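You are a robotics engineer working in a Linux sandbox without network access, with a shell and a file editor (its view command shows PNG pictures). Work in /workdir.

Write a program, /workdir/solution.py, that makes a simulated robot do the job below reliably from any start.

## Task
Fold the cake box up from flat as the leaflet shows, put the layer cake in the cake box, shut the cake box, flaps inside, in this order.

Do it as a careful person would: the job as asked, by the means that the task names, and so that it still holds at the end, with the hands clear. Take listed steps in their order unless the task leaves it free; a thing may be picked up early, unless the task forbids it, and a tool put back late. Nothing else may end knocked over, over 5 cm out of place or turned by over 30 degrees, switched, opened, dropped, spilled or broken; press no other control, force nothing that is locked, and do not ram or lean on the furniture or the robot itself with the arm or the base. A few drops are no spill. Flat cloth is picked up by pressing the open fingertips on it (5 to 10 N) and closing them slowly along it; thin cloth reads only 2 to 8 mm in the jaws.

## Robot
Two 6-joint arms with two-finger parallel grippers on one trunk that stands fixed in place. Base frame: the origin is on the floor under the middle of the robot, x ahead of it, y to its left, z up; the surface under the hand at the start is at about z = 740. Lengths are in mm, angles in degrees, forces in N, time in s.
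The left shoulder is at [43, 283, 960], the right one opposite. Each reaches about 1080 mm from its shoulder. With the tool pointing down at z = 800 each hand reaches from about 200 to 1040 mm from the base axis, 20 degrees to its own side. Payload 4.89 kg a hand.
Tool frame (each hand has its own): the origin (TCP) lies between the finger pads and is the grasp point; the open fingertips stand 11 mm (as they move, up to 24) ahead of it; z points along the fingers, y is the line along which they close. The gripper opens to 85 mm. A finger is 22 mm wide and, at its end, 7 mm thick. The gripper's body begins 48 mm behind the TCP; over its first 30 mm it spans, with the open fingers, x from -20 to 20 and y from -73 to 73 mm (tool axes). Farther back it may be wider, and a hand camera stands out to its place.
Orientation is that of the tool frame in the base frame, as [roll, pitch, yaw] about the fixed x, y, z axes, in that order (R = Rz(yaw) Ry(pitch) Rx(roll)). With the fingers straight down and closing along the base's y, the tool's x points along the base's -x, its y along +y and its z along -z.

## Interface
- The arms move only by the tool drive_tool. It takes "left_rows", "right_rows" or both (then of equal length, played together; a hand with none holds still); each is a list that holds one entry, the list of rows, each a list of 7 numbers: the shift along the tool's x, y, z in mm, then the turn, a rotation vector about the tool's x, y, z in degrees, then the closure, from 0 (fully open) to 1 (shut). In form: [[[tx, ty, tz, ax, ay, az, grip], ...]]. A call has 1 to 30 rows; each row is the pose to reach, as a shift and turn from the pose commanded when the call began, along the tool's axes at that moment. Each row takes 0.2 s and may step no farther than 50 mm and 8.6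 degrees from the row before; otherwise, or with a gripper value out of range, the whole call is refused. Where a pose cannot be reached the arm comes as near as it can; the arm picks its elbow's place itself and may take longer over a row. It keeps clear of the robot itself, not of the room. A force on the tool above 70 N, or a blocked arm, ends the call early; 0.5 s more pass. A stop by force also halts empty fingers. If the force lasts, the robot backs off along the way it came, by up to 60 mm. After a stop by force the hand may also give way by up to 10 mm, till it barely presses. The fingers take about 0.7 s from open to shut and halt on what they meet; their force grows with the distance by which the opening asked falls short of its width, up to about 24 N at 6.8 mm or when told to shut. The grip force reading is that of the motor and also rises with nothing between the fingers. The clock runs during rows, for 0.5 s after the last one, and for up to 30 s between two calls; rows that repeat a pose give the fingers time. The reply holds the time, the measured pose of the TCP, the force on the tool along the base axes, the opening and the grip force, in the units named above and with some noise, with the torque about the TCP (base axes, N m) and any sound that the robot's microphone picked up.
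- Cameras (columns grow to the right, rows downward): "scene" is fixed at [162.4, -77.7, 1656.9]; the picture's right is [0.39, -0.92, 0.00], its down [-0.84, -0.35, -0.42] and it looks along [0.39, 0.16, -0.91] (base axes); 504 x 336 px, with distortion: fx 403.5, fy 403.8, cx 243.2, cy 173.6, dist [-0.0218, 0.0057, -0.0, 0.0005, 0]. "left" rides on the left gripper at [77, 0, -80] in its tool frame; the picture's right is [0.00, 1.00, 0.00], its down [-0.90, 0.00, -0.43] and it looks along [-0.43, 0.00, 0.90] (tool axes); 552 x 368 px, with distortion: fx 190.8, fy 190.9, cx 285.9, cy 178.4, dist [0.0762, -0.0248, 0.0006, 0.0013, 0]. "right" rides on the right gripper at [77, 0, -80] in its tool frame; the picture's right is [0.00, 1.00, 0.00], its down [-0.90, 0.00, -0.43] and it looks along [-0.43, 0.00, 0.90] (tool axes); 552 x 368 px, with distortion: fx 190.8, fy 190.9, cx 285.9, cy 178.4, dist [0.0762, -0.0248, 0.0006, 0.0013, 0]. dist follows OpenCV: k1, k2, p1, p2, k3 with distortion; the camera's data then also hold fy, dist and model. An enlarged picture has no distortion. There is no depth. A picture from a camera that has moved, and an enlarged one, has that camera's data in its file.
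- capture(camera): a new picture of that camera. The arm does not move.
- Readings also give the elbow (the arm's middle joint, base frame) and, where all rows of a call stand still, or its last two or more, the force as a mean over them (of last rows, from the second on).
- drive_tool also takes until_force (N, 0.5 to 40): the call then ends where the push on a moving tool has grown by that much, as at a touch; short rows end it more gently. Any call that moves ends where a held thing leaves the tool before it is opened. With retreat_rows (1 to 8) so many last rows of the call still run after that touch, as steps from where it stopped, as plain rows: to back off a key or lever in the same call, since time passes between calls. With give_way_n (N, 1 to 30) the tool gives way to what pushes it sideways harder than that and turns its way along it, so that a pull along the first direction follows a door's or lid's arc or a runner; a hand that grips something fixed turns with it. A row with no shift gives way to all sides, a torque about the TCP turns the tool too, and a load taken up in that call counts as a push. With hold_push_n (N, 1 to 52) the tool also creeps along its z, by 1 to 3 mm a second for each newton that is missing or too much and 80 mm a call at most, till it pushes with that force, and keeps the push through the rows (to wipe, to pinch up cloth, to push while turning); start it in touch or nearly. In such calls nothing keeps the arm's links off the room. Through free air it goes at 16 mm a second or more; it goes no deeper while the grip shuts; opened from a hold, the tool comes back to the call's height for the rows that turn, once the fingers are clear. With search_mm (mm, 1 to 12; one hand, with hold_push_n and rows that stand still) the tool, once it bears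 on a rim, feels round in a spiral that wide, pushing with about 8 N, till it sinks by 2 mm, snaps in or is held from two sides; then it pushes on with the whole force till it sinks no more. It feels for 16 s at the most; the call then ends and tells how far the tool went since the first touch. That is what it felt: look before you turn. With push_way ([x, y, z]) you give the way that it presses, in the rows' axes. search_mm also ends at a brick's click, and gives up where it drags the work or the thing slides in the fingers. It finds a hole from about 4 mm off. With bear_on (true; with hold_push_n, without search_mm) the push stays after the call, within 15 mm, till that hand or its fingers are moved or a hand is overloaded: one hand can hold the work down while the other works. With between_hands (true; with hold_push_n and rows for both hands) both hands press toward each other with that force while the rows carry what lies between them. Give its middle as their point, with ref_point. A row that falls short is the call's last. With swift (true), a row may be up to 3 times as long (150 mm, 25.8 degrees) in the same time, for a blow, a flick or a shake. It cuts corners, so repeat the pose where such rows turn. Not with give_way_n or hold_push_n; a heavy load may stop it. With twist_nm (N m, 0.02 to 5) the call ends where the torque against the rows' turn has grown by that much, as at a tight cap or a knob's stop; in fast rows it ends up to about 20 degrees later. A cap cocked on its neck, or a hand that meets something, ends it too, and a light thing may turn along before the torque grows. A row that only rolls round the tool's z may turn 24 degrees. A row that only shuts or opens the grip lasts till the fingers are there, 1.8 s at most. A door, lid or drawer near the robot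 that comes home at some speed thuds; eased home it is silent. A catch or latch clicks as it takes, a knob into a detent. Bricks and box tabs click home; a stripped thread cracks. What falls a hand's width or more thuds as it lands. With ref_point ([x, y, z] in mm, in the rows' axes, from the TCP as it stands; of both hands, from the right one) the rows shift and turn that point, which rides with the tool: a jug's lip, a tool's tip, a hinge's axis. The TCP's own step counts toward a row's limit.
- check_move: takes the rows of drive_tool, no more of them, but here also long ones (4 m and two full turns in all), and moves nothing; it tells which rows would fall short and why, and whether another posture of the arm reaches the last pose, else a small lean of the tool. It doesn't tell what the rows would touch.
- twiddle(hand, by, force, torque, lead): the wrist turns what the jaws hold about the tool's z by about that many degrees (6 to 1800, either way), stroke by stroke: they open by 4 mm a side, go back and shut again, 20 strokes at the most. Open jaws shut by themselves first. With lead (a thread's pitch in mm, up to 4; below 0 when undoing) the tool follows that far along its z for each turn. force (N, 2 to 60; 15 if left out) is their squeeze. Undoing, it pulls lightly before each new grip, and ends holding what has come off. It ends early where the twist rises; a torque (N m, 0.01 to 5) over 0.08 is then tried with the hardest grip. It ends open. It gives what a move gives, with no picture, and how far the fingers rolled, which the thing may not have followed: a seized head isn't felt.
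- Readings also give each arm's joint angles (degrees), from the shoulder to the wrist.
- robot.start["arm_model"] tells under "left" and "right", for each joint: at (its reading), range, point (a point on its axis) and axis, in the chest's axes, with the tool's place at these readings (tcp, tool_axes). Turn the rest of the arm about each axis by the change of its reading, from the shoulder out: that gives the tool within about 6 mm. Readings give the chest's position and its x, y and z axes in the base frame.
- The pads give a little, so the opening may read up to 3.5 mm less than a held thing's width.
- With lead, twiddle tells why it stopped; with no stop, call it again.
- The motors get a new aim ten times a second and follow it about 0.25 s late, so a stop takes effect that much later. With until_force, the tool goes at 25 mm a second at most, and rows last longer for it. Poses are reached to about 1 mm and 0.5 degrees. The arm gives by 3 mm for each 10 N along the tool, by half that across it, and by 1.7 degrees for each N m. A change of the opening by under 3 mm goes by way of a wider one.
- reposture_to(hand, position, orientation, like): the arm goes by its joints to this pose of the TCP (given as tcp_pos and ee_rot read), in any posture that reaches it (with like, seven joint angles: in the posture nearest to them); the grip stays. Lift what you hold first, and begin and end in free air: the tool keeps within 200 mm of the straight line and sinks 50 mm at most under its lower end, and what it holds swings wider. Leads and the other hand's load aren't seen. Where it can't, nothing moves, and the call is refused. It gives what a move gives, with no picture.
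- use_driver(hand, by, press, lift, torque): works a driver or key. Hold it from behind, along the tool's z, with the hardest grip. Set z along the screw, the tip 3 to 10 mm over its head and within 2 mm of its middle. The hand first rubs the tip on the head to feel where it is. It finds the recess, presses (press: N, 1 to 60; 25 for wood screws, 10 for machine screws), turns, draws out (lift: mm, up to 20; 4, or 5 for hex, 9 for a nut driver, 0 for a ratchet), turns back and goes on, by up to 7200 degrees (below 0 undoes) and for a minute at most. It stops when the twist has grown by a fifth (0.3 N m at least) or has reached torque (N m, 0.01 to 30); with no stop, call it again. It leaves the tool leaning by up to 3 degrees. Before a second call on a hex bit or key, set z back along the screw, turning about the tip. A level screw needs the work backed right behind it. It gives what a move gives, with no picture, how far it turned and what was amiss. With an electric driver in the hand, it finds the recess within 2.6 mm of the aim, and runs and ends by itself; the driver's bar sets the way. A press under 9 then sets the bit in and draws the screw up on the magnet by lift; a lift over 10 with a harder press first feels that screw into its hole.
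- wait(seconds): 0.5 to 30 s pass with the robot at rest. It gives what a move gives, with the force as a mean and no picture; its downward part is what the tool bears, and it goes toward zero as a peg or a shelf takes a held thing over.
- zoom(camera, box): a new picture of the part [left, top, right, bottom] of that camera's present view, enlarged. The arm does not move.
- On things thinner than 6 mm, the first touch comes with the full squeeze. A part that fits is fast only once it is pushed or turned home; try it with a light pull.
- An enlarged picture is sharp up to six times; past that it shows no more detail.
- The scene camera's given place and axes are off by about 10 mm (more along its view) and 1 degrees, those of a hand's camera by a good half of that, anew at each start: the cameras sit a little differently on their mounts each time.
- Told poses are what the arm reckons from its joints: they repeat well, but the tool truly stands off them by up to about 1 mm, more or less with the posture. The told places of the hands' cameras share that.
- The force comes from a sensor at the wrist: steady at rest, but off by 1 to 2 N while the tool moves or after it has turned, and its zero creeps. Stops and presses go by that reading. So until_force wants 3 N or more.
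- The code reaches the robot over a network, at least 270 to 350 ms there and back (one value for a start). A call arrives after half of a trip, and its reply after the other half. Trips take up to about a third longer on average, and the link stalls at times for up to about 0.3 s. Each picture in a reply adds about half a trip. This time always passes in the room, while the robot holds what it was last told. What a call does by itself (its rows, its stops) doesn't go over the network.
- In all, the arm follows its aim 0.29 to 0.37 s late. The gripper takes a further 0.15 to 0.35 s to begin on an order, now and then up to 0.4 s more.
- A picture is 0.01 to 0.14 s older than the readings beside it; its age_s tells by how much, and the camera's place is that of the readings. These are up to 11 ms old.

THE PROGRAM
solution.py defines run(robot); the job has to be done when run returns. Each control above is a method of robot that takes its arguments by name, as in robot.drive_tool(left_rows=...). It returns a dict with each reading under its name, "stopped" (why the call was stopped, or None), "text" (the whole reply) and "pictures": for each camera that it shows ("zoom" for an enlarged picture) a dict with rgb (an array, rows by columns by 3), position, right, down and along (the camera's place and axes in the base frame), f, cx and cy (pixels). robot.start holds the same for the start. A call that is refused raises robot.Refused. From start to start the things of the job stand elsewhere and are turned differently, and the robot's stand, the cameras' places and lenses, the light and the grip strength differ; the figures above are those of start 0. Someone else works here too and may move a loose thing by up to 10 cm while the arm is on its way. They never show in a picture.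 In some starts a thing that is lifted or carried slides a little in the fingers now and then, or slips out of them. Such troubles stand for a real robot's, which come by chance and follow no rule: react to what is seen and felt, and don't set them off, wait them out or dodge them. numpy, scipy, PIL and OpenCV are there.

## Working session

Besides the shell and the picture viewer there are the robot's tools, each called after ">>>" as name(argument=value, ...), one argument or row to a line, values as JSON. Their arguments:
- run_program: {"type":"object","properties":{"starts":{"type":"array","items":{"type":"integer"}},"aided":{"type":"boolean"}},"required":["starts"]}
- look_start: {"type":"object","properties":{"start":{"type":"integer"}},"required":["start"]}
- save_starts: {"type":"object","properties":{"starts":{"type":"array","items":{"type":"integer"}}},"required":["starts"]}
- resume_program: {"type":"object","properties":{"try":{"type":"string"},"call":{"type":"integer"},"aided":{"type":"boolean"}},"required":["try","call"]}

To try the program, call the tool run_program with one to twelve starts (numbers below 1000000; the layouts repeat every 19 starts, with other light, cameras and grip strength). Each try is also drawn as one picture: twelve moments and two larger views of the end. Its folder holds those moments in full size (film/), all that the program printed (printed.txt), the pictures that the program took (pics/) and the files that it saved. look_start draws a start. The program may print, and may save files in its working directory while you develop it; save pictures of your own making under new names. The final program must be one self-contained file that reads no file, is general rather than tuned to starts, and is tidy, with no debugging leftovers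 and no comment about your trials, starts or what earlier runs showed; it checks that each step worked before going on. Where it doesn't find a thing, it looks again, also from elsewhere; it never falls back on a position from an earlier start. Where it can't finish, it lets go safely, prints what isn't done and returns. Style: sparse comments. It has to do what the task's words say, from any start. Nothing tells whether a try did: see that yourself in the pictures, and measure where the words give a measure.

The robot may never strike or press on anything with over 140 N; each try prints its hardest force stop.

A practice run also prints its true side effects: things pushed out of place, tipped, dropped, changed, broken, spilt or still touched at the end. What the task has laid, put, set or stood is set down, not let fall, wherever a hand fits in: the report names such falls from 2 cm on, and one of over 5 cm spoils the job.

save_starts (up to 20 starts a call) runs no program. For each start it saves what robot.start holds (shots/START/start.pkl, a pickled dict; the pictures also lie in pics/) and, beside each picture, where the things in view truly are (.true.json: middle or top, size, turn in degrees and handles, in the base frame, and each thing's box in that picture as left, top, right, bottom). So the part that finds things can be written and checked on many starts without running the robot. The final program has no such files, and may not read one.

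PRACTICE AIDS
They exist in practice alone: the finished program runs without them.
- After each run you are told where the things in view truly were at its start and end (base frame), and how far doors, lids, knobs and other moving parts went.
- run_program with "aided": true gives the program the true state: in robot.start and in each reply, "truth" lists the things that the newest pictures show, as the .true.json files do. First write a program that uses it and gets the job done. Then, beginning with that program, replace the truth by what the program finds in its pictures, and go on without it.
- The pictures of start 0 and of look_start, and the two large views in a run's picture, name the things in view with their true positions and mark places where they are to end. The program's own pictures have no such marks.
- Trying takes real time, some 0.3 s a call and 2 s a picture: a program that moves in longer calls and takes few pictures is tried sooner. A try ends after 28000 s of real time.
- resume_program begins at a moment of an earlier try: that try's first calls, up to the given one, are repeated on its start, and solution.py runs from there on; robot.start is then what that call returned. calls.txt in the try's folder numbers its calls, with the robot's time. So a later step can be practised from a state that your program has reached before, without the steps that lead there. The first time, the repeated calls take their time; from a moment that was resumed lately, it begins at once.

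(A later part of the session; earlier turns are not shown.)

```bash
cd /workdir && for s in 1 4 6 5 7 8 18; do echo == $s; awk '/^crease_lid/{f=1} /^tuck_lid/{exit} f' runs/050_start$s/log.txt | grep -A3 catch | sed -E 's/w\+=([0-9\/]*) w-=/w\1,/' | cut -c5-120; done; echo; awk '/^crease_wing/{f=1} f' runs/050_start13/log.txt | grep -v glance | cut -c1-190 | grep -v "^    catch" | head -32
```

```text
== 1
catch off 0.1 d -3.0 z -1.4 f[-0.5 8.9 3.1]
go r[0.9 1.4 1.1] err[1.4 0.3 -0.7] back=58 lid=45 w44,44 flap=65
go r[0.1 0.4 0.7] err[1.4 0.3 -0.7] back=74 lid=68 w44,44 flap=65
go r[0.1 0.8 0.8] err[1.4 0.3 -0.7] back=75 lid=86 w25,23 flap=65
== 4
catch off -0.3 d -2.2 z -0.3 f[0.3 8.9 4.0]
go r[0.8 0.9 0.8] err[0.5 0.3 -0.7] back=60 lid=43 w44,44 flap=65
go r[-0.2 -0.1 0.8] err[0.5 0.3 -0.7] back=76 lid=67 w44,44 flap=65
go r[0.0 0.1 1.6] err[0.5 0.3 -0.7] back=76 lid=85 w22,22 flap=65
== 6
catch off -0.7 d -3.3 z -0.3 f[-1.8 6.7 3.0]
go r[0.1 1.0 1.8] err[1.0 0.9 -0.2] back=60 lid=42 w44,43 flap=66
go r[0.3 0.6 0.8] err[1.0 0.9 -0.2] back=74 lid=69 w44,43 flap=66
go r[-0.3 0.6 2.1] err[1.1 0.9 -1.2] back=75 lid=87 w24,23 flap=66
== 5
catch off 1.1 d -2.2 z -1.3 f[-4.2 8.5 3.6]
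go r[-0.9 0.7 0.4] err[0.7 -0.0 -0.1] back=70 lid=30 w44,43 flap=63
go r[-0.9 1.4 0.3] err[0.7 -0.0 -0.1] back=92 lid=47 w44,43 flap=63
go r[0.7 0.9 1.4] err[0.7 -0.0 -0.1] back=92 lid=68 w16,16 flap=63
== 7
catch off -0.4 d -4.2 z -1.0 f[-1.1 8.0 3.3]
go r[-0.2 1.3 -0.5] err[1.4 1.8 -0.0] back=70 lid=28 w44,44 flap=64
go r[0.0 1.1 0.1] err[1.4 1.8 -0.0] back=92 lid=46 w44,44 flap=64
go r[0.1 1.1 0.6] err[1.4 1.8 -1.0] back=92 lid=68 w18,17 flap=64
== 8
catch off 1.4 d -2.2 z -0.7 f[-1.1 8.2 4.2]
go r[0.1 1.2 0.0] err[1.3 -0.4 -0.3] back=69 lid=30 w44,44 flap=65
go r[-0.2 1.0 0.4] err[1.4 0.6 -0.3] back=92 lid=47 w44,44 flap=65
go r[-0.3 0.2 1.3] err[1.4 0.6 -0.3] back=92 lid=68 w18,18 flap=65
== 18
catch off -0.9 d -4.0 z -0.9 f[-0.4 9.3 3.9]
go r[-0.2 0.4 0.7] err[-0.2 1.7 -0.8] back=71 lid=28 w44,44 flap=64
go r[-0.3 1.0 0.9] err[-0.2 1.7 -0.8] back=92 lid=47 w44,44 flap=64
go r[-0.2 0.4 1.0] err[-0.2 1.7 -0.8] back=92 lid=68 w17,17 flap=64

crease_wing [1] #193
  look #212 t372 [770.1 158.0 79.9] err[-0.1 0.9 -0.1] sh0.89 ridge=92/86 inner=87/93 w+=46/42
crease_wing [-1] #212
  look #228 t397 [770.8 158.6 79.9] err[-0.6 1.1 -0.1] sh0.87 ridge=92/86 inner=87/93 w+=45/42 w-=48/45
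crease_flap [] #228
  look #251 t436 [773.5 160.9 80.8] err[-0.1 0.5 -0.2] sh0.99 ridge=92/86 inner=87/94 w+=45/42 w-=48/45 flap=66/66
    cake in False err[0.6 2.8 -0.7] [-260.9 105.4 0.0]
    goal [759.9 149.5 80.0] lack 1
slide [] #251
  look #262 t459 [759.0 150.6 79.7] err[-0.5 0.9 -0.3] sh0.98 ridge=92/86 inner=87/94 w+=45/42 w-=48/45 flap=66/66
put_cake [] #262
    cake [625.4 -82.1 130.1] err[1.1 -0.4 -0.9]
    set down: width 49.6 grip 0.0
    down at 47.4 [752.0, 782.0]
PRINT putting the cake in: the cake slipped out of the fingers
  look #277 t484 [759.1 150.7 79.7] err[-0.4 0.8 -0.3] sh0.98 ridge=92/86 inner=87/94 w+=44/42 w-=49/45 flap=65/66
    cake in False err[1.8 0.3 -13.4] [-252.8 89.1 0.0]
    goal [759.8 149.2 80.0] lack 1
slide [] #277
  look #288 t506 [758.8 150.7 79.3] err[-0.4 0.1 -0.7] sh0.98 ridge=92/86 inner=87/94 w+=45/42 w-=48/45 flap=66/66
put_cake [] #288
    cake [625.9 -82.4 129.9] err[1.7 -0.2 -0.1]
    set down: width 52.0 grip 10.9
      #301 stop: stopped in row 15 (right hand): the force on the tool changed by as much as was asked; the commanded pose now 
    down at 6.0 [742.0, 772.0]
  look #305 t537 [759.0 150.7 79.3] err[-0.3 -0.1 -0.7] sh0.97 ridge=92/86 inner=87/94 w+=45/42 w-=48/45 flap=65/66
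    cake in True err[-0.4 -2.0 0.0] [3.2 4.7 0.0]
crease_lid [] #305
      #306 check_move: left hand would fall short: row 5 (row 5: the arm would meet the other arm; short by 14.0 mm and 0.0 degrees; another posture of the arm reaches the last pose)
      #306 check_move: right hand would fall short: row 5 (row 5: the arm would meet the other arm; short by 25.0 mm and 0.0 degrees; another posture of the arm reaches the last pose)
      #307 check_move: left hand would fall short: row 10 (row 10: the arm would meet the other arm; short by 11.0 mm and 0.0 degrees; another posture of the arm reaches the last pose)
      #308 check_move: right hand would fall short: row 9, 10 (row 9: the arm would meet the other arm; short by 29.0 mm and 13.0 degrees; another posture of the arm reaches the last pose)
```

```bash
cd /workdir; wc -l src/*.py dev/dbg.py; cat dev/build.sh; ls runs | tail -20
```

```text
   95 src/a_math.py
   71 src/b_card.py
  236 src/c_view.py
  165 src/d_arms.py
   79 src/e_poses.py
  141 src/f_room.py
  496 src/g_job.py
  115 dev/dbg.py
 1398 total
#!/bin/bash
# build.sh [extra dev files]: src/*.py plus add-ons -> solution.py
cd /workdir; cat src/*.py > solution.py; for f in "$@"; do cat dev/$f >> solution.py; done; python3 -m py_compile solution.py; python3 -m pyflakes solution.py 2>/dev/null | head
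047_start15
047_start18
047_start9
048_start0
049_start0
049_start1
049_start13
049_start15
049_start18
049_start4
049_start7
049_start9
050_start1
050_start13
050_start18
050_start4
050_start5
050_start6
050_start7
050_start8
```

```bash
cd /workdir; cat src/g_job.py
```

```text
# ---- The job ----

SIDES, EARS, WINGS = ([(name, k) for k in (1, -1)] for name in ('side', 'ear', 'wing'))
LOOKOUT = 210
HIGH = 315
GRIP = 16
CARRY = 44
CAKE_Y = 4


class Eyes:
    """Knows where the box and the cake are, and how the creases stand."""

    def __init__(self, robot):
        self.robot, self.arms = robot, Arms(robot)
        self.seats = {camera: np.zeros(6) for camera in (*HANDS, 'scene')}
        self.place, self.angles, self.locked = None, {}, False
        self.cake, self.room, self.views = None, None, []

    @property
    def B(self):
        return on_table(*self.place)

    def angle(self, name):
        return self.angles.get(name, 0)

    def see(self, camera):
        return View(self.robot.capture(camera=camera)['pictures'][camera], camera, self.seats[camera])

    def look_from(self, spots, height):
        """spots: for each hand a point of the table and a heading."""
        with suppress(OutOfReach):
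            self.arms.go({hand: self.arms.route(hand, overhead(hand, xy, height, heading), self.arms.opening[hand], height)
                          for hand, (xy, heading) in spots.items()})
        self.arms.settle(*spots)
        return [self.see(hand) for hand in spots]

    def sweep(self):
        """Pictures of the whole table, pair after pair."""
        for x, y in ((480, 0), (760, 0), (480, 200), (480, -200)):
            yield self.look_from({hand: ((x, y + 170 * SIDE[hand]), 180) for hand in HANDS}, HIGH) + [self.see('scene')]

    def find_card(self, views):
        yaws = range(0, 360, 8) if not self.locked else self.place[2] + np.arange(-48, 49, 8)
        for views in chain([views], self.sweep()):
            score, place = max((search_card(view, self.angles, (600, 100), 500, yaws) for view in views), key=first)
            if score > .34:
                return place
        raise Failed('the box is nowhere to be seen')

    def survey(self):
        """Finds the flat blank, calibrates the hands' cameras on it and maps the table."""
        views = [View(picture, camera, self.seats[camera]) for camera, picture in self.robot.start['pictures'].items()]
        for _ in range(4):
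            self.place = self.find_card(views)
            middle, views = apply(self.B, MIDDLE)[:2], []
            for left, right in (((130, 180), (-330, 205)), ((-20, 80), (-300, 250)), ((230, 140), (-30, 280))):
                views += self.look_from({'left': (middle + (-10, left[0]), left[1]), 'right': (middle + (-10, right[0]), right[1])}, HIGH)
            place = search_card(views[2], {}, self.place, 120, self.place[2] + np.arange(-24, 25, 4))[1]
            fit = Fit(views, place, {}, calibrate=True)
            if fit.share > .75:
                self.place = fit.place
                self.seats.update(fit.seats)
                view = self.find_cake(views)
                self.room = Room(views, self.place, search_board(view, self.cake)[1])
                return
            views = views[-2:]
        raise Failed('the flat blank cannot be made out')

    def find_cake(self, views):
        for views in chain([views], self.sweep()):
            score, place, view = max(((*search_cake(view, (600, 0), 500, BOARD[2]), view) for view in views), key=first)
            if score > .55:
                self.cake = fit_cake(view, place, BOARD[2] + CAKE[2])[0]
                return view
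        raise Failed('the cake is nowhere to be seen')

    def loose(self):
        return [name for name in self.angles if not (self.locked and name in LOCKED) and name != 'ridge']

    def fit(self, views, place, changed):
        rough = Fit(views, place, self.angles, self.loose(), reaches=(12, 7, 4))
        angles = rough_angles(views, rough.place, rough.angles, changed)
        return Fit(views, rough.place, angles, {*self.loose(), *changed} & PANELS.keys(), reaches=(7, 4, 3, 2.5))

    def look(self, changed=()):
        """Both hands rise over the ends of the box and look at it."""
        for attempt in range(4):
            facing = self.place[2] if abs(wrap(self.place[2] - 90)) < 80 else 90
            middle, apart = apply(self.B, MIDDLE)[:2], (90 + 25 * attempt) * np.array([cosd(facing), sind(facing)])
            views = self.look_from({HAND[k]: (middle + k * apart, facing + outward(k)) for k in (1, -1)}, LOOKOUT if attempt < 2 else HIGH)
            fit = self.fit(views, self.place, changed)
            if fit.share < .75:
                places = [search_card(view, self.angles, self.place, 150, self.place[2] + np.arange(-40, 41, 8))[1] for view in views]
                fit = max([fit] + [self.fit(views, place, [*changed, *self.loose()]) for place in places], key=lambda fit: fit.share)
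            if fit.share > .55:
                moved = np.linalg.norm(fit.place[:2] - self.place[:2])
                self.place, self.angles, self.views = fit.place, fit.angles, views
                if moved < 40:
                    return
            elif attempt:
                self.place = self.find_card(views)
        raise Failed('the box cannot be made out')

    def glance(self, *hands):
        """Makes sure, from close by and just before a touch, that nobody has moved the box."""
        fit = Fit([self.see(hand) for hand in hands], self.place, self.angles, self.loose(), leeway=6, reaches=(10, 6, 3, 2.5))
        if fit.share < .45 or np.linalg.norm(fit.place[:2] - self.place[:2]) > 5:
            raise Failed('the box is no longer where it was')


class Job(Eyes):
    def __init__(self, robot):
        super().__init__(robot)
        self.doing, self.lack = 'finding the things', 0
        self.floor = dict.fromkeys(HANDS, -.4)

    def placed(self, way):
        return [(self.B @ item[0], item[1]) if isinstance(item, tuple) else self.B @ item for item in way]

    def go(self, hand, way, **options):
        return self.arms.go({hand: self.placed(way)}, **options)

    def routes(self, targets):
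        return {hand: self.arms.route(hand, self.B @ T, width, LOOKOUT) for hand, (T, width) in targets.items()}

    def push(self, hand):
        """The force on a hand, in the box frame."""
        return self.arms.force(hand) @ self.B[:3, :3]

    def take_up(self, hand, start, hold, width=0, hover=65):
        """One hand holds the card down, and the other goes to the start of its stroke."""
        self.arms.travel(self.routes({OTHER[hand]: hold(hover), hand: (raised(start, hover), width)}))
        self.glance(*HANDS)
        self.go(OTHER[hand], [hold(5)])
        self.arms.settle(OTHER[hand])
        self.arms.bear(OTHER[hand], 25)
        self.go(hand, [start])
        self.arms.settle(hand)

    def feel_table(self, hand, finger, d):
        """The height at which the fingertip just bears on the table, or would if the table reached so far."""
        for z in self.floor[hand] - np.array([.3, 1.3, 2.3]):
            self.go(hand, [finger(d, z)] * 3)
            if self.push(hand)[2] > 1.2:
                self.floor[hand] = z + .3 * (self.push(hand)[2] - 1.5)
                return self.floor[hand]
        self.go(hand, [finger(d, self.floor[hand] + .5)] * 2)
        return self.floor[hand] + .5

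    def catch(self, hand, finger, reach, force):
        """Slides the fingertip along the table till it bears on the card's edge.
        Returns by how much the edge lay farther out than expected, and the distance and height aimed at."""
        out, z, d = (finger(1, 0) - finger(0, 0))[:3, 3], self.feel_table(hand, finger, reach + 5), reach - 2.2
        for _ in range(7):
            self.go(hand, [finger(d, z)] * 3, step=4)
            push = self.push(hand) @ out
            if push > force:
                edge = (np.linalg.inv(self.B) @ self.arms.place(hand) - finger(0, 0))[:3, 3] @ out
                return np.clip(edge - reach + .5, -5, 2), d, z
            d -= np.clip(.3 * (force + 1.5 - push), .8, 2.2)
        raise Failed("the finger did not catch the card's edge")

    def stroke(self, hand, finger, reach, force, top, back, now):
        """Lifts a panel by its edge, leads it round its crease to top, and eases it back."""
        off, d, z = self.catch(hand, finger, reach, force) if now < 12 else (0, reach - 3, 1)

        def arc(a):
            if a > 90:
                return finger(off + (reach - 7) * cosd(a) + .8 * sind(a), (reach - 7) * sind(a) - .8 * cosd(a) + z + 1.2)
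            late = np.interp(a, [45, 90], [0, 1])
            radius = (d - off) * (1 - late) + reach * late
            return finger(off + radius * cosd(a) + .8 * sind(a) * late, radius * sind(a) - 7 * late + z + .4)
        self.go(hand, [arc(a) for a in (3, 7, 13, 22, 33, *np.linspace(45, top, int((top - 46) / 15) + 2), top, top)])
        self.go(hand, [arc(a) for a in np.linspace(top, back, 5)[1:]])

    # The walls

    def fold_side(self, k, hand, y=0, swing=0):
        finger = end_finger(k, 91, y)
        self.take_up(hand, finger(47, 8), holder(-k, 55, y, 56, swing))
        self.stroke(hand, finger, 42, 7, 160, 60, self.angle(('side', k)))
        self.angles.update({('side', k): 83, ('ear', k): -27})

    def first_side(self):
        """A side that stands is the handle by which the box is then moved."""
        goal, _ = self.best_place(WALL_STAGE)
        for _, k, hand, y, swing in self.room.first_folds(self.place, goal):
            finger, hold = end_finger(k, 91, y), holder(-k, 55, y, 56, swing)
            ways = self.routes({OTHER[hand]: hold(0), hand: (finger(50, 0), 0)})
            ways[hand] += self.placed([finger(0, 35), finger(-35, 12)])
            if self.arms.clear_ways(ways):
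                return self.fold_side(k, hand, y, swing)
        raise Failed('neither side of the blank is within reach')

    def best_place(self, stage):
        if stage is WALL_STAGE:
            goal, lack = self.room.work_place(self.place, [WALL_STAGE, LID_STAGE])
            if lack <= 0:
                return goal, lack
        return self.room.work_place(self.place, [stage])

    def slide(self, goal):
        """Leads the box over the table by a side that stands."""
        ends = [k for k in (1, -1) if self.angle(('side', k)) > 60]
        for _, k, hand, flip, path in self.room.slides(self.place, goal, self.angles, ends):
            grip, other = wall_grip(k, flip), OTHER[hand]
            ways = self.routes({hand: (raised(grip, 60), 40)})
            ways[other] = self.arms.route(other, overhead(other, (400, 560 * SIDE[other]), HIGH, 180 - 45 * SIDE[other]), self.arms.opening[other], HIGH)
            way = list(path @ grip)
            if way and self.arms.clear_ways({**ways, hand: ways[hand] + way[::-2][::-1]}):
                break
        else:
            raise Failed('the box cannot be led to where both hands reach it')
        self.arms.travel(ways)
        self.glance(hand)
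        self.go(hand, [grip])
        self.go(hand, [(grip, 0)])
        self.arms.go({hand: way}, step=22, twist=7)
        self.place = planar(path[-1])
        self.go(hand, [(grip, 30)])

    def fold_ear(self, k):
        hand = HAND[k]
        self.take_up(hand, ear_finger(k, -55), holder(-k, 50, 55, 50))
        self.go(hand, [ear_finger(k, a) for a in (-40, -25, -10, 5, 20, 34, 48, 62, 76, 90, 104, 118, 132, 145, 145, 145)], step=15)
        self.go(hand, [ear_finger(k, a) for a in (124, 102, 81, 60)])
        self.angles.update({('side', k): 77, ('ear', k): 75})

    def hook_inner(self):
        finger = front_finger(-96.5)
        self.take_up('left', finger(46.5, 8), holder(-1, 50, 55, 50))
        self.stroke('left', finger, 41, 9.5, 158, 60, self.angle('inner'))
        self.angles.update(ridge=6, inner=76)

    def raise_front(self):
        finger = front_finger(-49.5)
        self.take_up('left', finger(62, 8), holder(-1, 50, 55, 50))
        self.stroke('left', finger, 47.5, 8, 75, 75, self.angle('front'))
        self.go('left', [finger(60, 50)])
        self.angles.update({'front': 36, **dict.fromkeys(SIDES, 73)})

    def lock_front(self):
        """Rolls the inner wall over the ears, pinches the double wall lightly and presses its tabs into their slots."""
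        start, width = straddle(28, 75, 20, 22)
        self.take_up('left', start, holder(-1, 50, 55, 50), width)
        self.go('left', [straddle(front, inner, 20, slack) for front, inner, slack in (
            (38, 82, 20), (48, 88, 17), (56, 96, 14), (62, 105, 10), (64, 108, 5), (66, 108, 0))], step=6, smooth=True)
        self.go('left', [straddle(front, inner, 20) for front, inner in ((72, 108), (78, 108), (84, 109), (89, 112))], step=5, smooth=True)
        self.go('left', [straddle(90, inner, lean) for inner, lean in (
            (120, 18), (130, 15), (140, 11), (150, 7), (160, 3), (170, 0), (180, 0))], step=2, smooth=True)
        pinch = straddle(90, 180, 0)[0]
        self.go('left', [(pinch, 0)] * 3)
        pinch = shifted(pinch, [0, .5, 0])
        self.go('left', [(pinch, 9)])
        self.go('left', [(pinch, 6)])
        self.arms.go({'right': [raised(self.arms.aim['right'], 70), *self.placed([ridge_finger(70), ridge_finger(56)])]})
        self.arms.settle('right')
        for z in (43, 37, 31, 26, 22, 18):
            self.go('right', [ridge_finger(z)] * 2)
            if self.push('right')[2] > 50:
                break
        self.go('right', [ridge_finger(50), ridge_finger(90)])
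        self.go('left', [(pinch, 30)])
        self.angles.update(LOCKED)

    # The lid's flaps

    def crease_wing(self, k):
        finger = end_finger(k, 87.5, 150)
        self.take_up(HAND[k], finger(40, 8), holder(-k, 35, 113, 30))
        self.stroke(HAND[k], finger, 34.8, 7, 88, 45, self.angle(('wing', k)))
        self.angles['wing', k] = 44

    def crease_flap(self):
        finger = rear_finger(183.6, -30)
        self.take_up('right', finger(40, 8), holder(1, 30, 113, 30))
        self.stroke('right', finger, 34, 10.5, 130, 50, self.angle('flap'))
        self.angles['flap'] = 64

    # The cake

    def sight_cake(self):
        """Brings the right hand close over the cake, wherever it lies by now. Returns the pose that grips it, and how high it lies."""
        self.look_from({'left': (apply(self.B, MIDDLE + (175, 0, 0)), self.place[2])}, LOOKOUT)
        for height in (LOOKOUT, 105, 105, 105, 105, 105):
            before, heading = self.cake, 240 + wrap(2 * (self.cake[2] - 240)) / 2
            self.arms.opening['right'] = 64 if self.in_box(self.cake, 40) else 85
            view, = self.look_from({'right': (self.cake, heading)}, height)
            bottom = np.interp(self.room.grid.read(self.room.from_low, self.cake), [-15, 25], [BOARD[2], 1])
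            score, place = search_cake(view, self.cake, 130, bottom)
            if score < .5:
                self.find_cake(self.look_from({'right': (self.cake, heading)}, HIGH))
                continue
            self.cake, share = fit_cake(view, place, bottom + CAKE[2])
            if height < LOOKOUT and share > .4 and np.linalg.norm((self.cake - before)[:2]) < 10:
                heading += wrap(2 * (self.cake[2] - heading)) / 2
                return on_table(*self.cake[:2], heading) @ cake_grip(0, 0, GRIP, 0), bottom
        raise Failed('the cake cannot be made out')

    def in_box(self, cake, leeway):
        x, y, _ = apply(np.linalg.inv(self.B), [*cake[:2], TABLE])
        return max(abs(x) / 1.7, abs(y - CAKE_Y), abs(wrap(2 * (cake[2] - self.place[2]))) / 2) < leeway

    def cake_is_in(self):
        score, place = max((search_cake(view, self.place, 40, 1) for view in self.views), key=first)
        if score > .5:
            self.cake = place
        return score > .5 and self.in_box(self.cake, 8)

    def put_cake(self):
        grip, bottom = self.sight_cake()
        self.arms.go({'right': [grip]}, step=25)
        self.arms.go({'right': [(grip, CAKE[1] - 3)]})
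        try:
            if self.arms.width('right') < CAKE[1] - 3.1:
                raise Failed('the fingers missed the cake')
            self.carry_cake(np.linalg.inv(self.B) @ grip, GRIP - bottom)
        finally:
            self.set_cake_down()

    def carry_cake(self, grip, rise):
        """Carries the cake low, over the lid that lies flat, and in through the open back of the box. rise: the fingertips over its bottom."""
        x, y, heading = planar(grip)
        out = np.sign(x) * max(abs(x), 200)
        round_side = [(out, y, CARRY, heading), (out, 88, CARRY, 180)] if y < 70 or abs(x) > 170 else []
        to_lid = [(x, y, CARRY, heading), *round_side, (0, 88, CARRY, 180), (0, 80, 28, 180)]
        for way in [to_lid, [(0, CAKE_Y, 28, 180)]][int(self.in_box(self.cake, 40)):]:
            self.glance('left')
            if not self.go('right', [cake_grip(x, y, z + rise, heading) for x, y, z, heading in way], step=25, twist=6, carrying=True):
                self.arms.opening['right'] = 85
                raise Failed('the cake slipped out of the fingers')

    def set_cake_down(self):
        if self.arms.opening['right'] < CAKE[1]:
            self.arms.resync('right')
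            T = self.arms.aim['right']
            self.arms.go({'right': [raised(T, TABLE + 3 + tips(CAKE[1]) - T[2, 3])]}, step=2, until_force=4, carrying=True)
        self.cake = planar(self.arms.place('right'))
        self.arms.go({'right': [(self.arms.aim['right'], max(self.arms.width('right'), CAKE[1]) + 9)]})

    # The lid

    def crease_lid(self):
        """Stands the back wall up and bends the lid over it, so that both creases give from then on."""
        finger = rear_finger(49.6, -30)
        self.take_up('right', finger(162, 8), ridge_holder)
        self.go('right', [finger(142.4, 8)], step=10)
        off, d, z = self.catch('right', finger, 134.8, 6) if self.angle('back') < 8 else (0, 128, 1)
        off = min(off, 0)

        def arc(a):
            radius = np.interp(a, [10, 45], [d - off, 133.8])
            return finger(off + radius * cosd(a) + np.interp(a, [45, 90], [0, .8]), radius * sind(a) + .4 + z - np.interp(a, [60, 90], [0, 7]))

        def over(lid):
            y, height = lid_point(92, lid, 83, -.8)
            return finger(y + off - 49.6, height)
        self.go('right', [arc(a) for a in (1, 2.5, 5, 9, 14, 20, 27, 34, 42, 50, 58, 66, 78, 90)])
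        self.go('right', [over(lid) for lid in (8, 18, 28, 38, 47, 47)], step=12)
        self.go('left', [ridge_holder(10), shifted(ridge_holder(20)[0], [60, 0, 0])])
        self.go('right', [over(lid) for lid in (54, 61, 68, 68, 68)], step=12)
        self.go('right', [over(50), over(28), over(0), arc(70), finger(110, 110)])
        self.angles.update({'back': 38, 'lid': 35, **dict.fromkeys(WINGS, 36)})

    def guide(self, way, step):
        self.arms.go({HAND[k]: self.placed([lid_guide(k, *stop) for stop in way]) for k in (1, -1)}, step=step)

    def tuck_lid(self):
        """Lowers the lid with its wings pressed in. The fingers keep the back wall leaning, so that the flap comes down behind the front wall."""
        rest = np.array([self.angle('back'), self.angle('lid')])
        gap = 25 + 30 * max(-cosd(self.lid_slope()), 0)
        starts = {HAND[k]: lid_guide(k, *rest, 62, 62, .6, -gap) for k in (1, -1)}
        self.arms.travel(self.routes({hand: (raised(T, 70), width) for hand, (T, width) in starts.items()}))
        self.glance(*HANDS)
        self.guide([(*rest, 62, 62, .6, -gap)], 25)
        self.arms.settle(*HANDS)
        steep = [*rest + np.array([.58, .42]) * max(self.lid_slope() - 80, 0), 68]
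        self.guide([(*steep, 62, .6)] * 2, 12)
        self.guide([(*steep, 56, .8), (*steep, 49, .95), *[(*steep, 41)] * 2], 8)
        self.guide([(*stop, 41) for stop in np.linspace(steep, (52, 95, 47.5), 5)[[1, 2, 3, 4, 4, 4]]], 8)
        if sum(self.push(hand)[2] for hand in HANDS) > 9:
            raise Failed('a wing met the side instead of entering')
        self.guide([(52, 95, 47.5, 57)] * 2, 4)
        self.guide([(52, 106, 48, 58), *[(52, 118, 48, 58)] * 3], 4)
        self.guide([(52, 118, 48, 58, 1, -15)], 4)
        self.angles.update({'back': 47, 'lid': 120, **dict.fromkeys(WINGS, 88)})

    def push_home(self):
        """Pushes the back wall upright while the other hand stops the box and keeps the lid down."""
        finger = rear_finger(49.6, -3, -20)
        edge = lambda a, slack=0: finger(42 * cosd(a) + .8 + slack, 42 * sind(a) - 10)
        now = min(self.angle('back') - 10, 70)
        self.arms.travel(self.routes({'left': lid_stop(65), 'right': (raised(edge(now, 6), 65), 0)}))
        self.glance(*HANDS)
        self.arms.go({'left': self.placed([lid_stop(15), lid_stop(0)]), 'right': self.placed([edge(now, 6)])}, step=15)
        self.arms.settle('right')
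        self.go('right', [edge(a) for a in np.linspace(now, 88, 8)] + [edge(88, -3)] * 3, step=4)
        for slack in (-4.5, -6, -7.5, -9, -10.5):
            if self.push('right')[1] > 9:
                break
            self.go('right', [edge(88, slack)] * 3)
        self.go('right', [edge(88, 2), edge(88, 16)], step=5)
        self.go('left', [shifted(lid_stop(15)[0], [0, -4, 0])], step=5)
        self.angles.update(back=88, lid=92, flap=86)

    def lid_slope(self):
        return 180 - self.angle('back') - self.angle('lid')

    def tucked(self):
        flap_tip = apply(folded(np.eye(4), self.angles)['flap'], [0, 217.6, 0])
        return self.lid_slope() < 22 and min(map(self.angle, WINGS)) > 75 and flap_tip[1] > -49

    def shut_box(self):
        lid = ['back', 'lid', 'flap', *WINGS]
        self.raise_flaps()
        self.achieve('creasing the lid', lambda: self.angle('back') > 22 and self.angle('lid') > 16, self.crease_lid, lid[:2], LID_STAGE)
        self.achieve('tucking the flaps in', self.tucked, self.tuck_lid, lid)
        self.achieve('pushing the lid home', lambda: self.tucked() and self.angle('back') > 84 and self.lid_slope() < 6, self.push_home, lid)

    # The order of the work

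    def above(self, name, angle):
        return lambda: self.angle(name) > angle

    def achieve(self, what, done, action, creases=(), stage=None):
        """Acts and looks till the step is seen to be done."""
        self.doing = what
        for _ in range(5):
            if done():
                return
            try:
                if stage and self.room.lack(self.B, stage)[0] > max(self.lack, 0) + 5:
                    self.settle_at(stage)
                action()
            except Failed as trouble:
                print(f'{what}: {trouble}')
                self.let_go()
            self.look(creases)
        if not done():
            raise Failed('it did not work in five attempts')

    def settle_at(self, stage):
        goal, self.lack = self.best_place(stage)
        for attempt in range(4):
            self.slide(goal)
            self.look()
            arrived = np.abs(self.place - goal)[:2].max() < 6 and abs(wrap(self.place - goal)[2]) < 3
            if arrived or attempt and self.room.lack(self.B, stage)[0] < max(self.lack, 0) + 3:
                return
        raise Failed('the box did not get to where both hands reach it')

    def let_go(self):
        """Opens the fingers a little, where they are."""
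        for hand in HANDS:
            self.arms.resync(hand)
        with suppress(Failed):
            self.arms.go({hand: [(self.arms.aim[hand], min(self.arms.width(hand) + 8, 85))] for hand in HANDS})

    def withdraw(self):
        with suppress(Failed):
            self.arms.go({hand: self.arms.route(hand, self.arms.aim[hand], self.arms.opening[hand], HIGH)[:2] for hand in HANDS})

    def fold_box(self):
        self.achieve('folding up a side', lambda: max(map(self.angle, SIDES)) > 60, self.first_side, SIDES)
        for k in (1, -1):
            self.achieve('folding up the sides', self.above(('side', k), 60), lambda: self.fold_side(k, HAND[k]), [('side', k)], WALL_STAGE)
        for k in (1, -1):
            self.achieve('folding the ears in', self.above(('ear', k), 55), lambda: self.fold_ear(k), [('ear', k)], WALL_STAGE)
        self.achieve('creasing the inner wall', self.above('inner', 50), self.hook_inner, ['inner'], WALL_STAGE)
        self.achieve('raising the front wall', self.above('front', 22), self.raise_front, ['front'], WALL_STAGE)
        self.achieve('locking the front wall', self.above('front', 80), self.lock_front, ['front'], WALL_STAGE)
        self.locked = True
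        self.angles.update(LOCKED)
        self.raise_flaps()

    def raise_flaps(self):
        for k in (1, -1):
            self.achieve("creasing the lid's wings", self.above(('wing', k), 33), lambda: self.crease_wing(k), [('wing', k)], LID_STAGE)
        self.achieve("creasing the lid's flap", self.above('flap', 50), self.crease_flap, ['flap'], LID_STAGE)


def run(robot):
    job = Job(robot)
    try:
        job.survey()
        job.fold_box()
        job.achieve('putting the cake in', job.cake_is_in, job.put_cake, stage=LID_STAGE)
        job.shut_box()
        print('The box is folded up and shut, with the cake in it.')
    except (Failed, robot.Refused) as trouble:
        print(f'Not done: {job.doing} and what comes after it ({trouble}).')
        job.let_go()
    job.withdraw()
```

```bash
cd /workdir; cat src/d_arms.py src/e_poses.py
```

```text
# ---- The arms ----

SHOULDER = {'left': np.array([60, 420.0]), 'right': np.array([60, -420.0])}
SIDE = {'left': 1, 'right': -1}
HAND = {1: 'left', -1: 'right'}
OTHER = {'left': 'right', 'right': 'left'}
TIP = 23.8


def tips(width):
    """How far the fingertips stand ahead of the TCP at this opening."""
    return TIP + 57.15 * (np.sqrt(1 - (width / 114.3 - .106) ** 2) - .994)


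def arm_posture(hand, T):
    """The wrist's distance from the shoulder's axis, the stretch of the arm and the roll of its last joint."""
    wrist = T[..., :3, 3] - 242 * T[..., :3, 2]
    way = wrist[..., :2] - SHOULDER[hand]
    radius = np.maximum(np.linalg.norm(way, axis=-1), 135)
    plane = bearing(way) + SIDE[hand] * np.degrees(np.arcsin(134 / radius))
    tilt = np.arctan2(T[..., 0, 2] * cosd(plane) + T[..., 1, 2] * sind(plane), -T[..., 2, 2])
    stretch = np.hypot(np.sqrt(radius ** 2 - 134 ** 2) - 100 * np.cos(tilt), wrist[..., 2] - 960 - 100 * np.sin(tilt))
    return radius, stretch, wrap(bearing(T[..., 0]) - plane - 180)


def strain(hand, T):
    """By about how many mm a tool pose is out of easy reach; below zero it has room to spare."""
    radius, stretch, roll = arm_posture(hand, T)
    other = np.linalg.norm(T[..., :2, 3] - SHOULDER[OTHER[hand]], axis=-1)
    shelf = np.where(T[..., 2, 3] < TABLE + 90, 190 + 58 * np.abs(T[..., 0, 1]) - T[..., 0, 3], -99)
    return np.maximum.reduce([stretch - 805, 300 - radius, 280 - other, 2 * (np.abs(roll) - 162), shelf])


def within_reach(hand, T):
    """T, drawn toward the shoulder or away from it as far as the arm needs."""
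    for _ in range(3):
        radius, stretch, _ = arm_posture(hand, T)
        way = (apply(T, [0, 0, -242])[:2] - SHOULDER[hand]) / radius
        T = shifted(T, [*way * (max(310 - radius, 0) - max(stretch - 808, 0)), 0])
    return T


def overhead(hand, xy, height, heading):
    """The tool pointing down over xy, or as near to that as is easily reached."""
    return within_reach(hand, pose(axes(-UP, [cosd(heading), sind(heading), 0]), [max(xy[0], 270), xy[1], TABLE + height]))


class Arms:
    """Keeps track of the commanded poses and turns lists of poses into rows."""

    def __init__(self, robot):
        self.robot, self.state = robot, robot.start
        self.aim = {hand: self.place(hand) for hand in HANDS}
        self.trust = {hand: 2 for hand in HANDS}
        self.zero = {hand: np.array(self.state[hand + '_force']) for hand in HANDS}
        self.opening = {hand: min(self.width(hand), 85) for hand in HANDS}

    def place(self, hand):
        return pose(Rotation.from_euler('xyz', self.state[hand + '_ee_rot'], degrees=True).as_matrix(), self.state[hand + '_tcp_pos'])

    def width(self, hand):
        return self.state[hand + '_grip_width']

    def force(self, hand):
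        return np.array(self.state[hand + '_force']) - self.zero[hand]

    def settle(self, *hands):
        """The hands stand in free air: zero their force and check the commanded pose against the measured one."""
        for hand in hands:
            self.zero[hand] = np.array(self.state[hand + '_force'])
            if np.linalg.norm(self.place(hand)[:3, 3] - self.aim[hand][:3, 3]) > 2:
                self.trust[hand] = 0
            self.aim[hand] = blend(self.aim[hand], self.place(hand), 1 / (1 + self.trust[hand]))
            self.trust[hand] = min(self.trust[hand] + 1, 6)

    def resync(self, hand):
        T = self.place(hand)
        give = T[:3, :3] @ (T[:3, :3].T @ self.force(hand) * [.15, .15, .3])
        self.aim[hand], self.trust[hand] = shifted(T, -give), 0

    def rows(self, paths):
        rows = {}
        for hand, path in paths.items():
            rows[hand + '_rows'], last = [[]], np.zeros(3)
            for T, width in path:
                v = rotvec(self.aim[hand], T)
                last = min(v, v - 360 * v / (np.linalg.norm(v) + 1e-9), key=lambda v: np.linalg.norm(v - last)) if v.any() else v
                shift = (np.linalg.inv(self.aim[hand]) @ T)[:3, 3]
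                rows[hand + '_rows'][0].append([float(x) for x in (*shift, *last, np.clip(1 - width / 85, 0, 1))])
        return rows

    def paths(self, ways, step, twist, smooth=False):
        """ways: for each hand a list of poses or (pose, opening). The lists run in step."""
        stops = {}
        for hand, way in ways.items():
            stops[hand] = [(self.aim[hand], self.opening[hand])]
            for item in way + way[-1:] * (max(map(len, ways.values())) - len(way)):
                stops[hand].append(item if isinstance(item, tuple) else (item, stops[hand][-1][1]))
        paths = {hand: [] for hand in ways}
        for legs in zip(*[zip(way, way[1:]) for way in stops.values()]):
            sizes = [max(np.linalg.norm((B - A)[:3, 3]) / step, np.linalg.norm(rotvec(A, B)) / twist) for (A, _), (B, _) in legs]
            n = max(1, int(np.ceil(max(sizes) - 1e-6)))
            for hand, ((A, a), (B, b)) in zip(ways, legs):
                paths[hand] += [(blend(A, B, i / n), a + (b - a) * i / n if smooth else b) for i in range(1, n + 1)]
        return paths

    def go(self, ways, step=40, twist=8, smooth=False, carrying=False, **options):
        """Returns False if the move ended early, at the touch asked for or because the load left the hand."""
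        paths = self.paths(ways, step, twist, smooth)
        while any(paths.values()):
            self.state = self.robot.drive_tool(**self.rows({hand: path[:30] for hand, path in paths.items()}), **options)
            why, short = self.state['stopped'] or '', 'out of reach' in self.state['text']
            row = re.search(r'row (\d+)', why)
            done = int(row.group(1)) if row else 30
            for hand, path in paths.items():
                self.aim[hand], self.opening[hand] = path[:done][-1]
                if why or short or 'hold_push_n' in options:
                    self.resync(hand)
            if 'held thing' in why and not carrying:
                paths = self.paths({hand: path[done - 1:] for hand, path in paths.items()}, step, twist)
            elif why and ('held thing' in why or 'until_force' in options):
                return False
            elif why or short:
                raise Failed(why) if why else OutOfReach('a pose was out of reach')
            else:
                paths = {hand: path[30:] for hand, path in paths.items()}
        return True

    def route(self, hand, T, width, height):
        """Up to that height, across and down to T, turning the way that keeps the last joint in its range."""
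        now, level = self.aim[hand], max(TABLE + height, self.aim[hand][2, 3], T[2, 3])
        A, B = (within_reach(hand, raised(P, level - P[2, 3])) for P in (now, T))
        plain = wrap(bearing(B[:, 0]) - bearing(A[:, 0]))
        roll = arm_posture(hand, B)[2] - arm_posture(hand, A)[2]
        half = turn(UP, (plain + 360 * np.round((roll - plain) / 360)) / 2)
        middle = blend(pose(half @ A[:3, :3], A[:3, 3]), pose(half.T @ B[:3, :3], B[:3, 3]), .5)
        return [raised(now, np.clip(TABLE + 110 - now[2, 3], 0, 70)), A, (within_reach(hand, middle), width), B, T]

    def can(self, ways):
        paths = self.paths(ways, 150, 60)
        if max(map(len, paths.values())) > 30:
            paths = self.paths(ways, 900, 170)
        return 'fall short' not in self.robot.check_move(**self.rows(paths))['text']

    def clear_ways(self, routes):
        """The routes run together if they can, else one after the other; None if neither works."""
        for late in (None, *routes):
            ways = {hand: [self.aim[hand]] * len(routes[OTHER[hand]]) + way if hand == late else way for hand, way in routes.items()}
            if self.can(ways):
                return ways

    def travel(self, routes):
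        ways = self.clear_ways(routes)
        if not ways:
            raise OutOfReach('the hands cannot get there')
        self.go(ways)

    def bear(self, hand, force):
        """Presses straight down, and goes on pressing while the other hand works."""
        down = [float(v) for v in -self.aim[hand][2, :3]]
        self.go({hand: [self.aim[hand]] * 5}, hold_push_n=float(np.clip(force + self.zero[hand][2], 1, 52)), bear_on=True, push_way=down)
        if self.force(hand)[2] < force / 2:
            raise Failed('the holding finger found nothing to press on')


# ---- Tool poses in the box frame. k = 1 or -1 names an end of the box. ----

def tool(point, heading, offset, lean=(0, 0)):
    """The tool's own point offset lies at point, its x runs along heading, and the wrist leans along x and y."""
    R = axes([*-np.tan(np.radians(lean)), -1], [cosd(heading), sind(heading), 0])
    return pose(R, np.asarray(point, float) - R @ offset)


def outward(k):
    return 90 - 90 * k


def holder(k, x, y, width, swing=0):
    """Two open fingertips on the card, the wrist leaning out of the other hand's way."""
    heading = outward(k) + swing
    lean = 20 * np.array([cosd(heading), sind(heading)])
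    return lambda z: (tool((k * x, y, z), heading, (11, 0, tips(width)), lean), width)


def ridge_holder(z):
    """The shut fingers on the front wall, leaning away from the lid."""
    return tool((55, -50, 44 + z), 90, (5, 0, TIP), (0, -22)), 0


def lid_stop(z):
    """One fingertip before the front wall, and one as a ceiling for the lid to slide under."""
    return tool((8, 6, 43.3 + z), 0, (11, -30, tips(60)), (20, -10)), 60


# A shut finger whose narrow face stands d outside of a crease, at height z.
def end_finger(k, crease, y):
    return lambda d, z: tool((k * (crease + d), y, z), outward(k), (-11, 0, TIP))


def front_finger(crease):
    return lambda d, z: tool((15, crease - d, z), 90, (11, 0, TIP))


def rear_finger(crease, x, lean=0):
    return lambda d, z: tool((x, crease + d, z), 90, (-11, 0, TIP), (lean, 0))


def ear_finger(k, a):
    """The shut fingertip rolls on the ear's outer face, corner after corner, so that it does not drag the side along."""
    corner, radius = ((-11, 7), 46) if a < 34 else ((-7, 13), 39) if a < 90 else ((7, 13), 25)
    x, y = [94, -47.4] - radius * np.array([sind(a), cosd(a)]) - corner + .8 * np.array([cosd(a), -sind(a)])
    return tool((k * x, y, np.interp(a, [0, 90], [7, 14])), outward(k), (0, 0, TIP))


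def straddle(front, inner, lean, slack=0):
    """One finger behind the front wall and one on the inner wall, for these angles of the two."""
    way = lambda a: np.array([-cosd(a), sind(a)])
    foot, across = np.array([-49.5, .8]), way(180 - lean)
    top = foot + 42.2 * way(front)
    ridge = top + 4.8 * way(front + np.interp(inner, [85, 160, 180], [8, 25, 55]))
    touch = ridge + 25 * way(front + inner) + (.8 + 7 * max(0, sind(180 - front - inner - lean))) * way(front + inner - 90)
    normal = way(front + 90)
    width = slack + max(((touch - foot) @ normal + .8) / (across @ normal), (touch - ridge) @ across + .8, (touch - top) @ across + .8)
    return tool((20, *touch), 0, (0, -width / 2, tips(width)), (0, -lean)), width


def ridge_finger(z):
    return tool((-52, -48 + max(0, 46 - z) / 4, z), 180, (11, 0, TIP), (-20, 0)), 0


def lid_guide(k, back, lid, along, x, slant=1, below=-.8):
    """An open hand at one end of the lid: the inner finger on the lid, the outer one beside the wing."""
    point = (k * x, *lid_point(back, lid, along, below))
    return tool(point, 90 - 28 * slant * k, (-11, -25 * k, tips(50)), (15 * slant * k, 0)), 50


def cake_grip(x, y, z, heading=180):
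    return tool((x, y, z), heading, (0, 0, tips(CAKE[1])))


def wall_grip(k, flip, z=12):
    return tool((k * 92.5, 0, z), 90 * flip, (0, 0, TIP))
```

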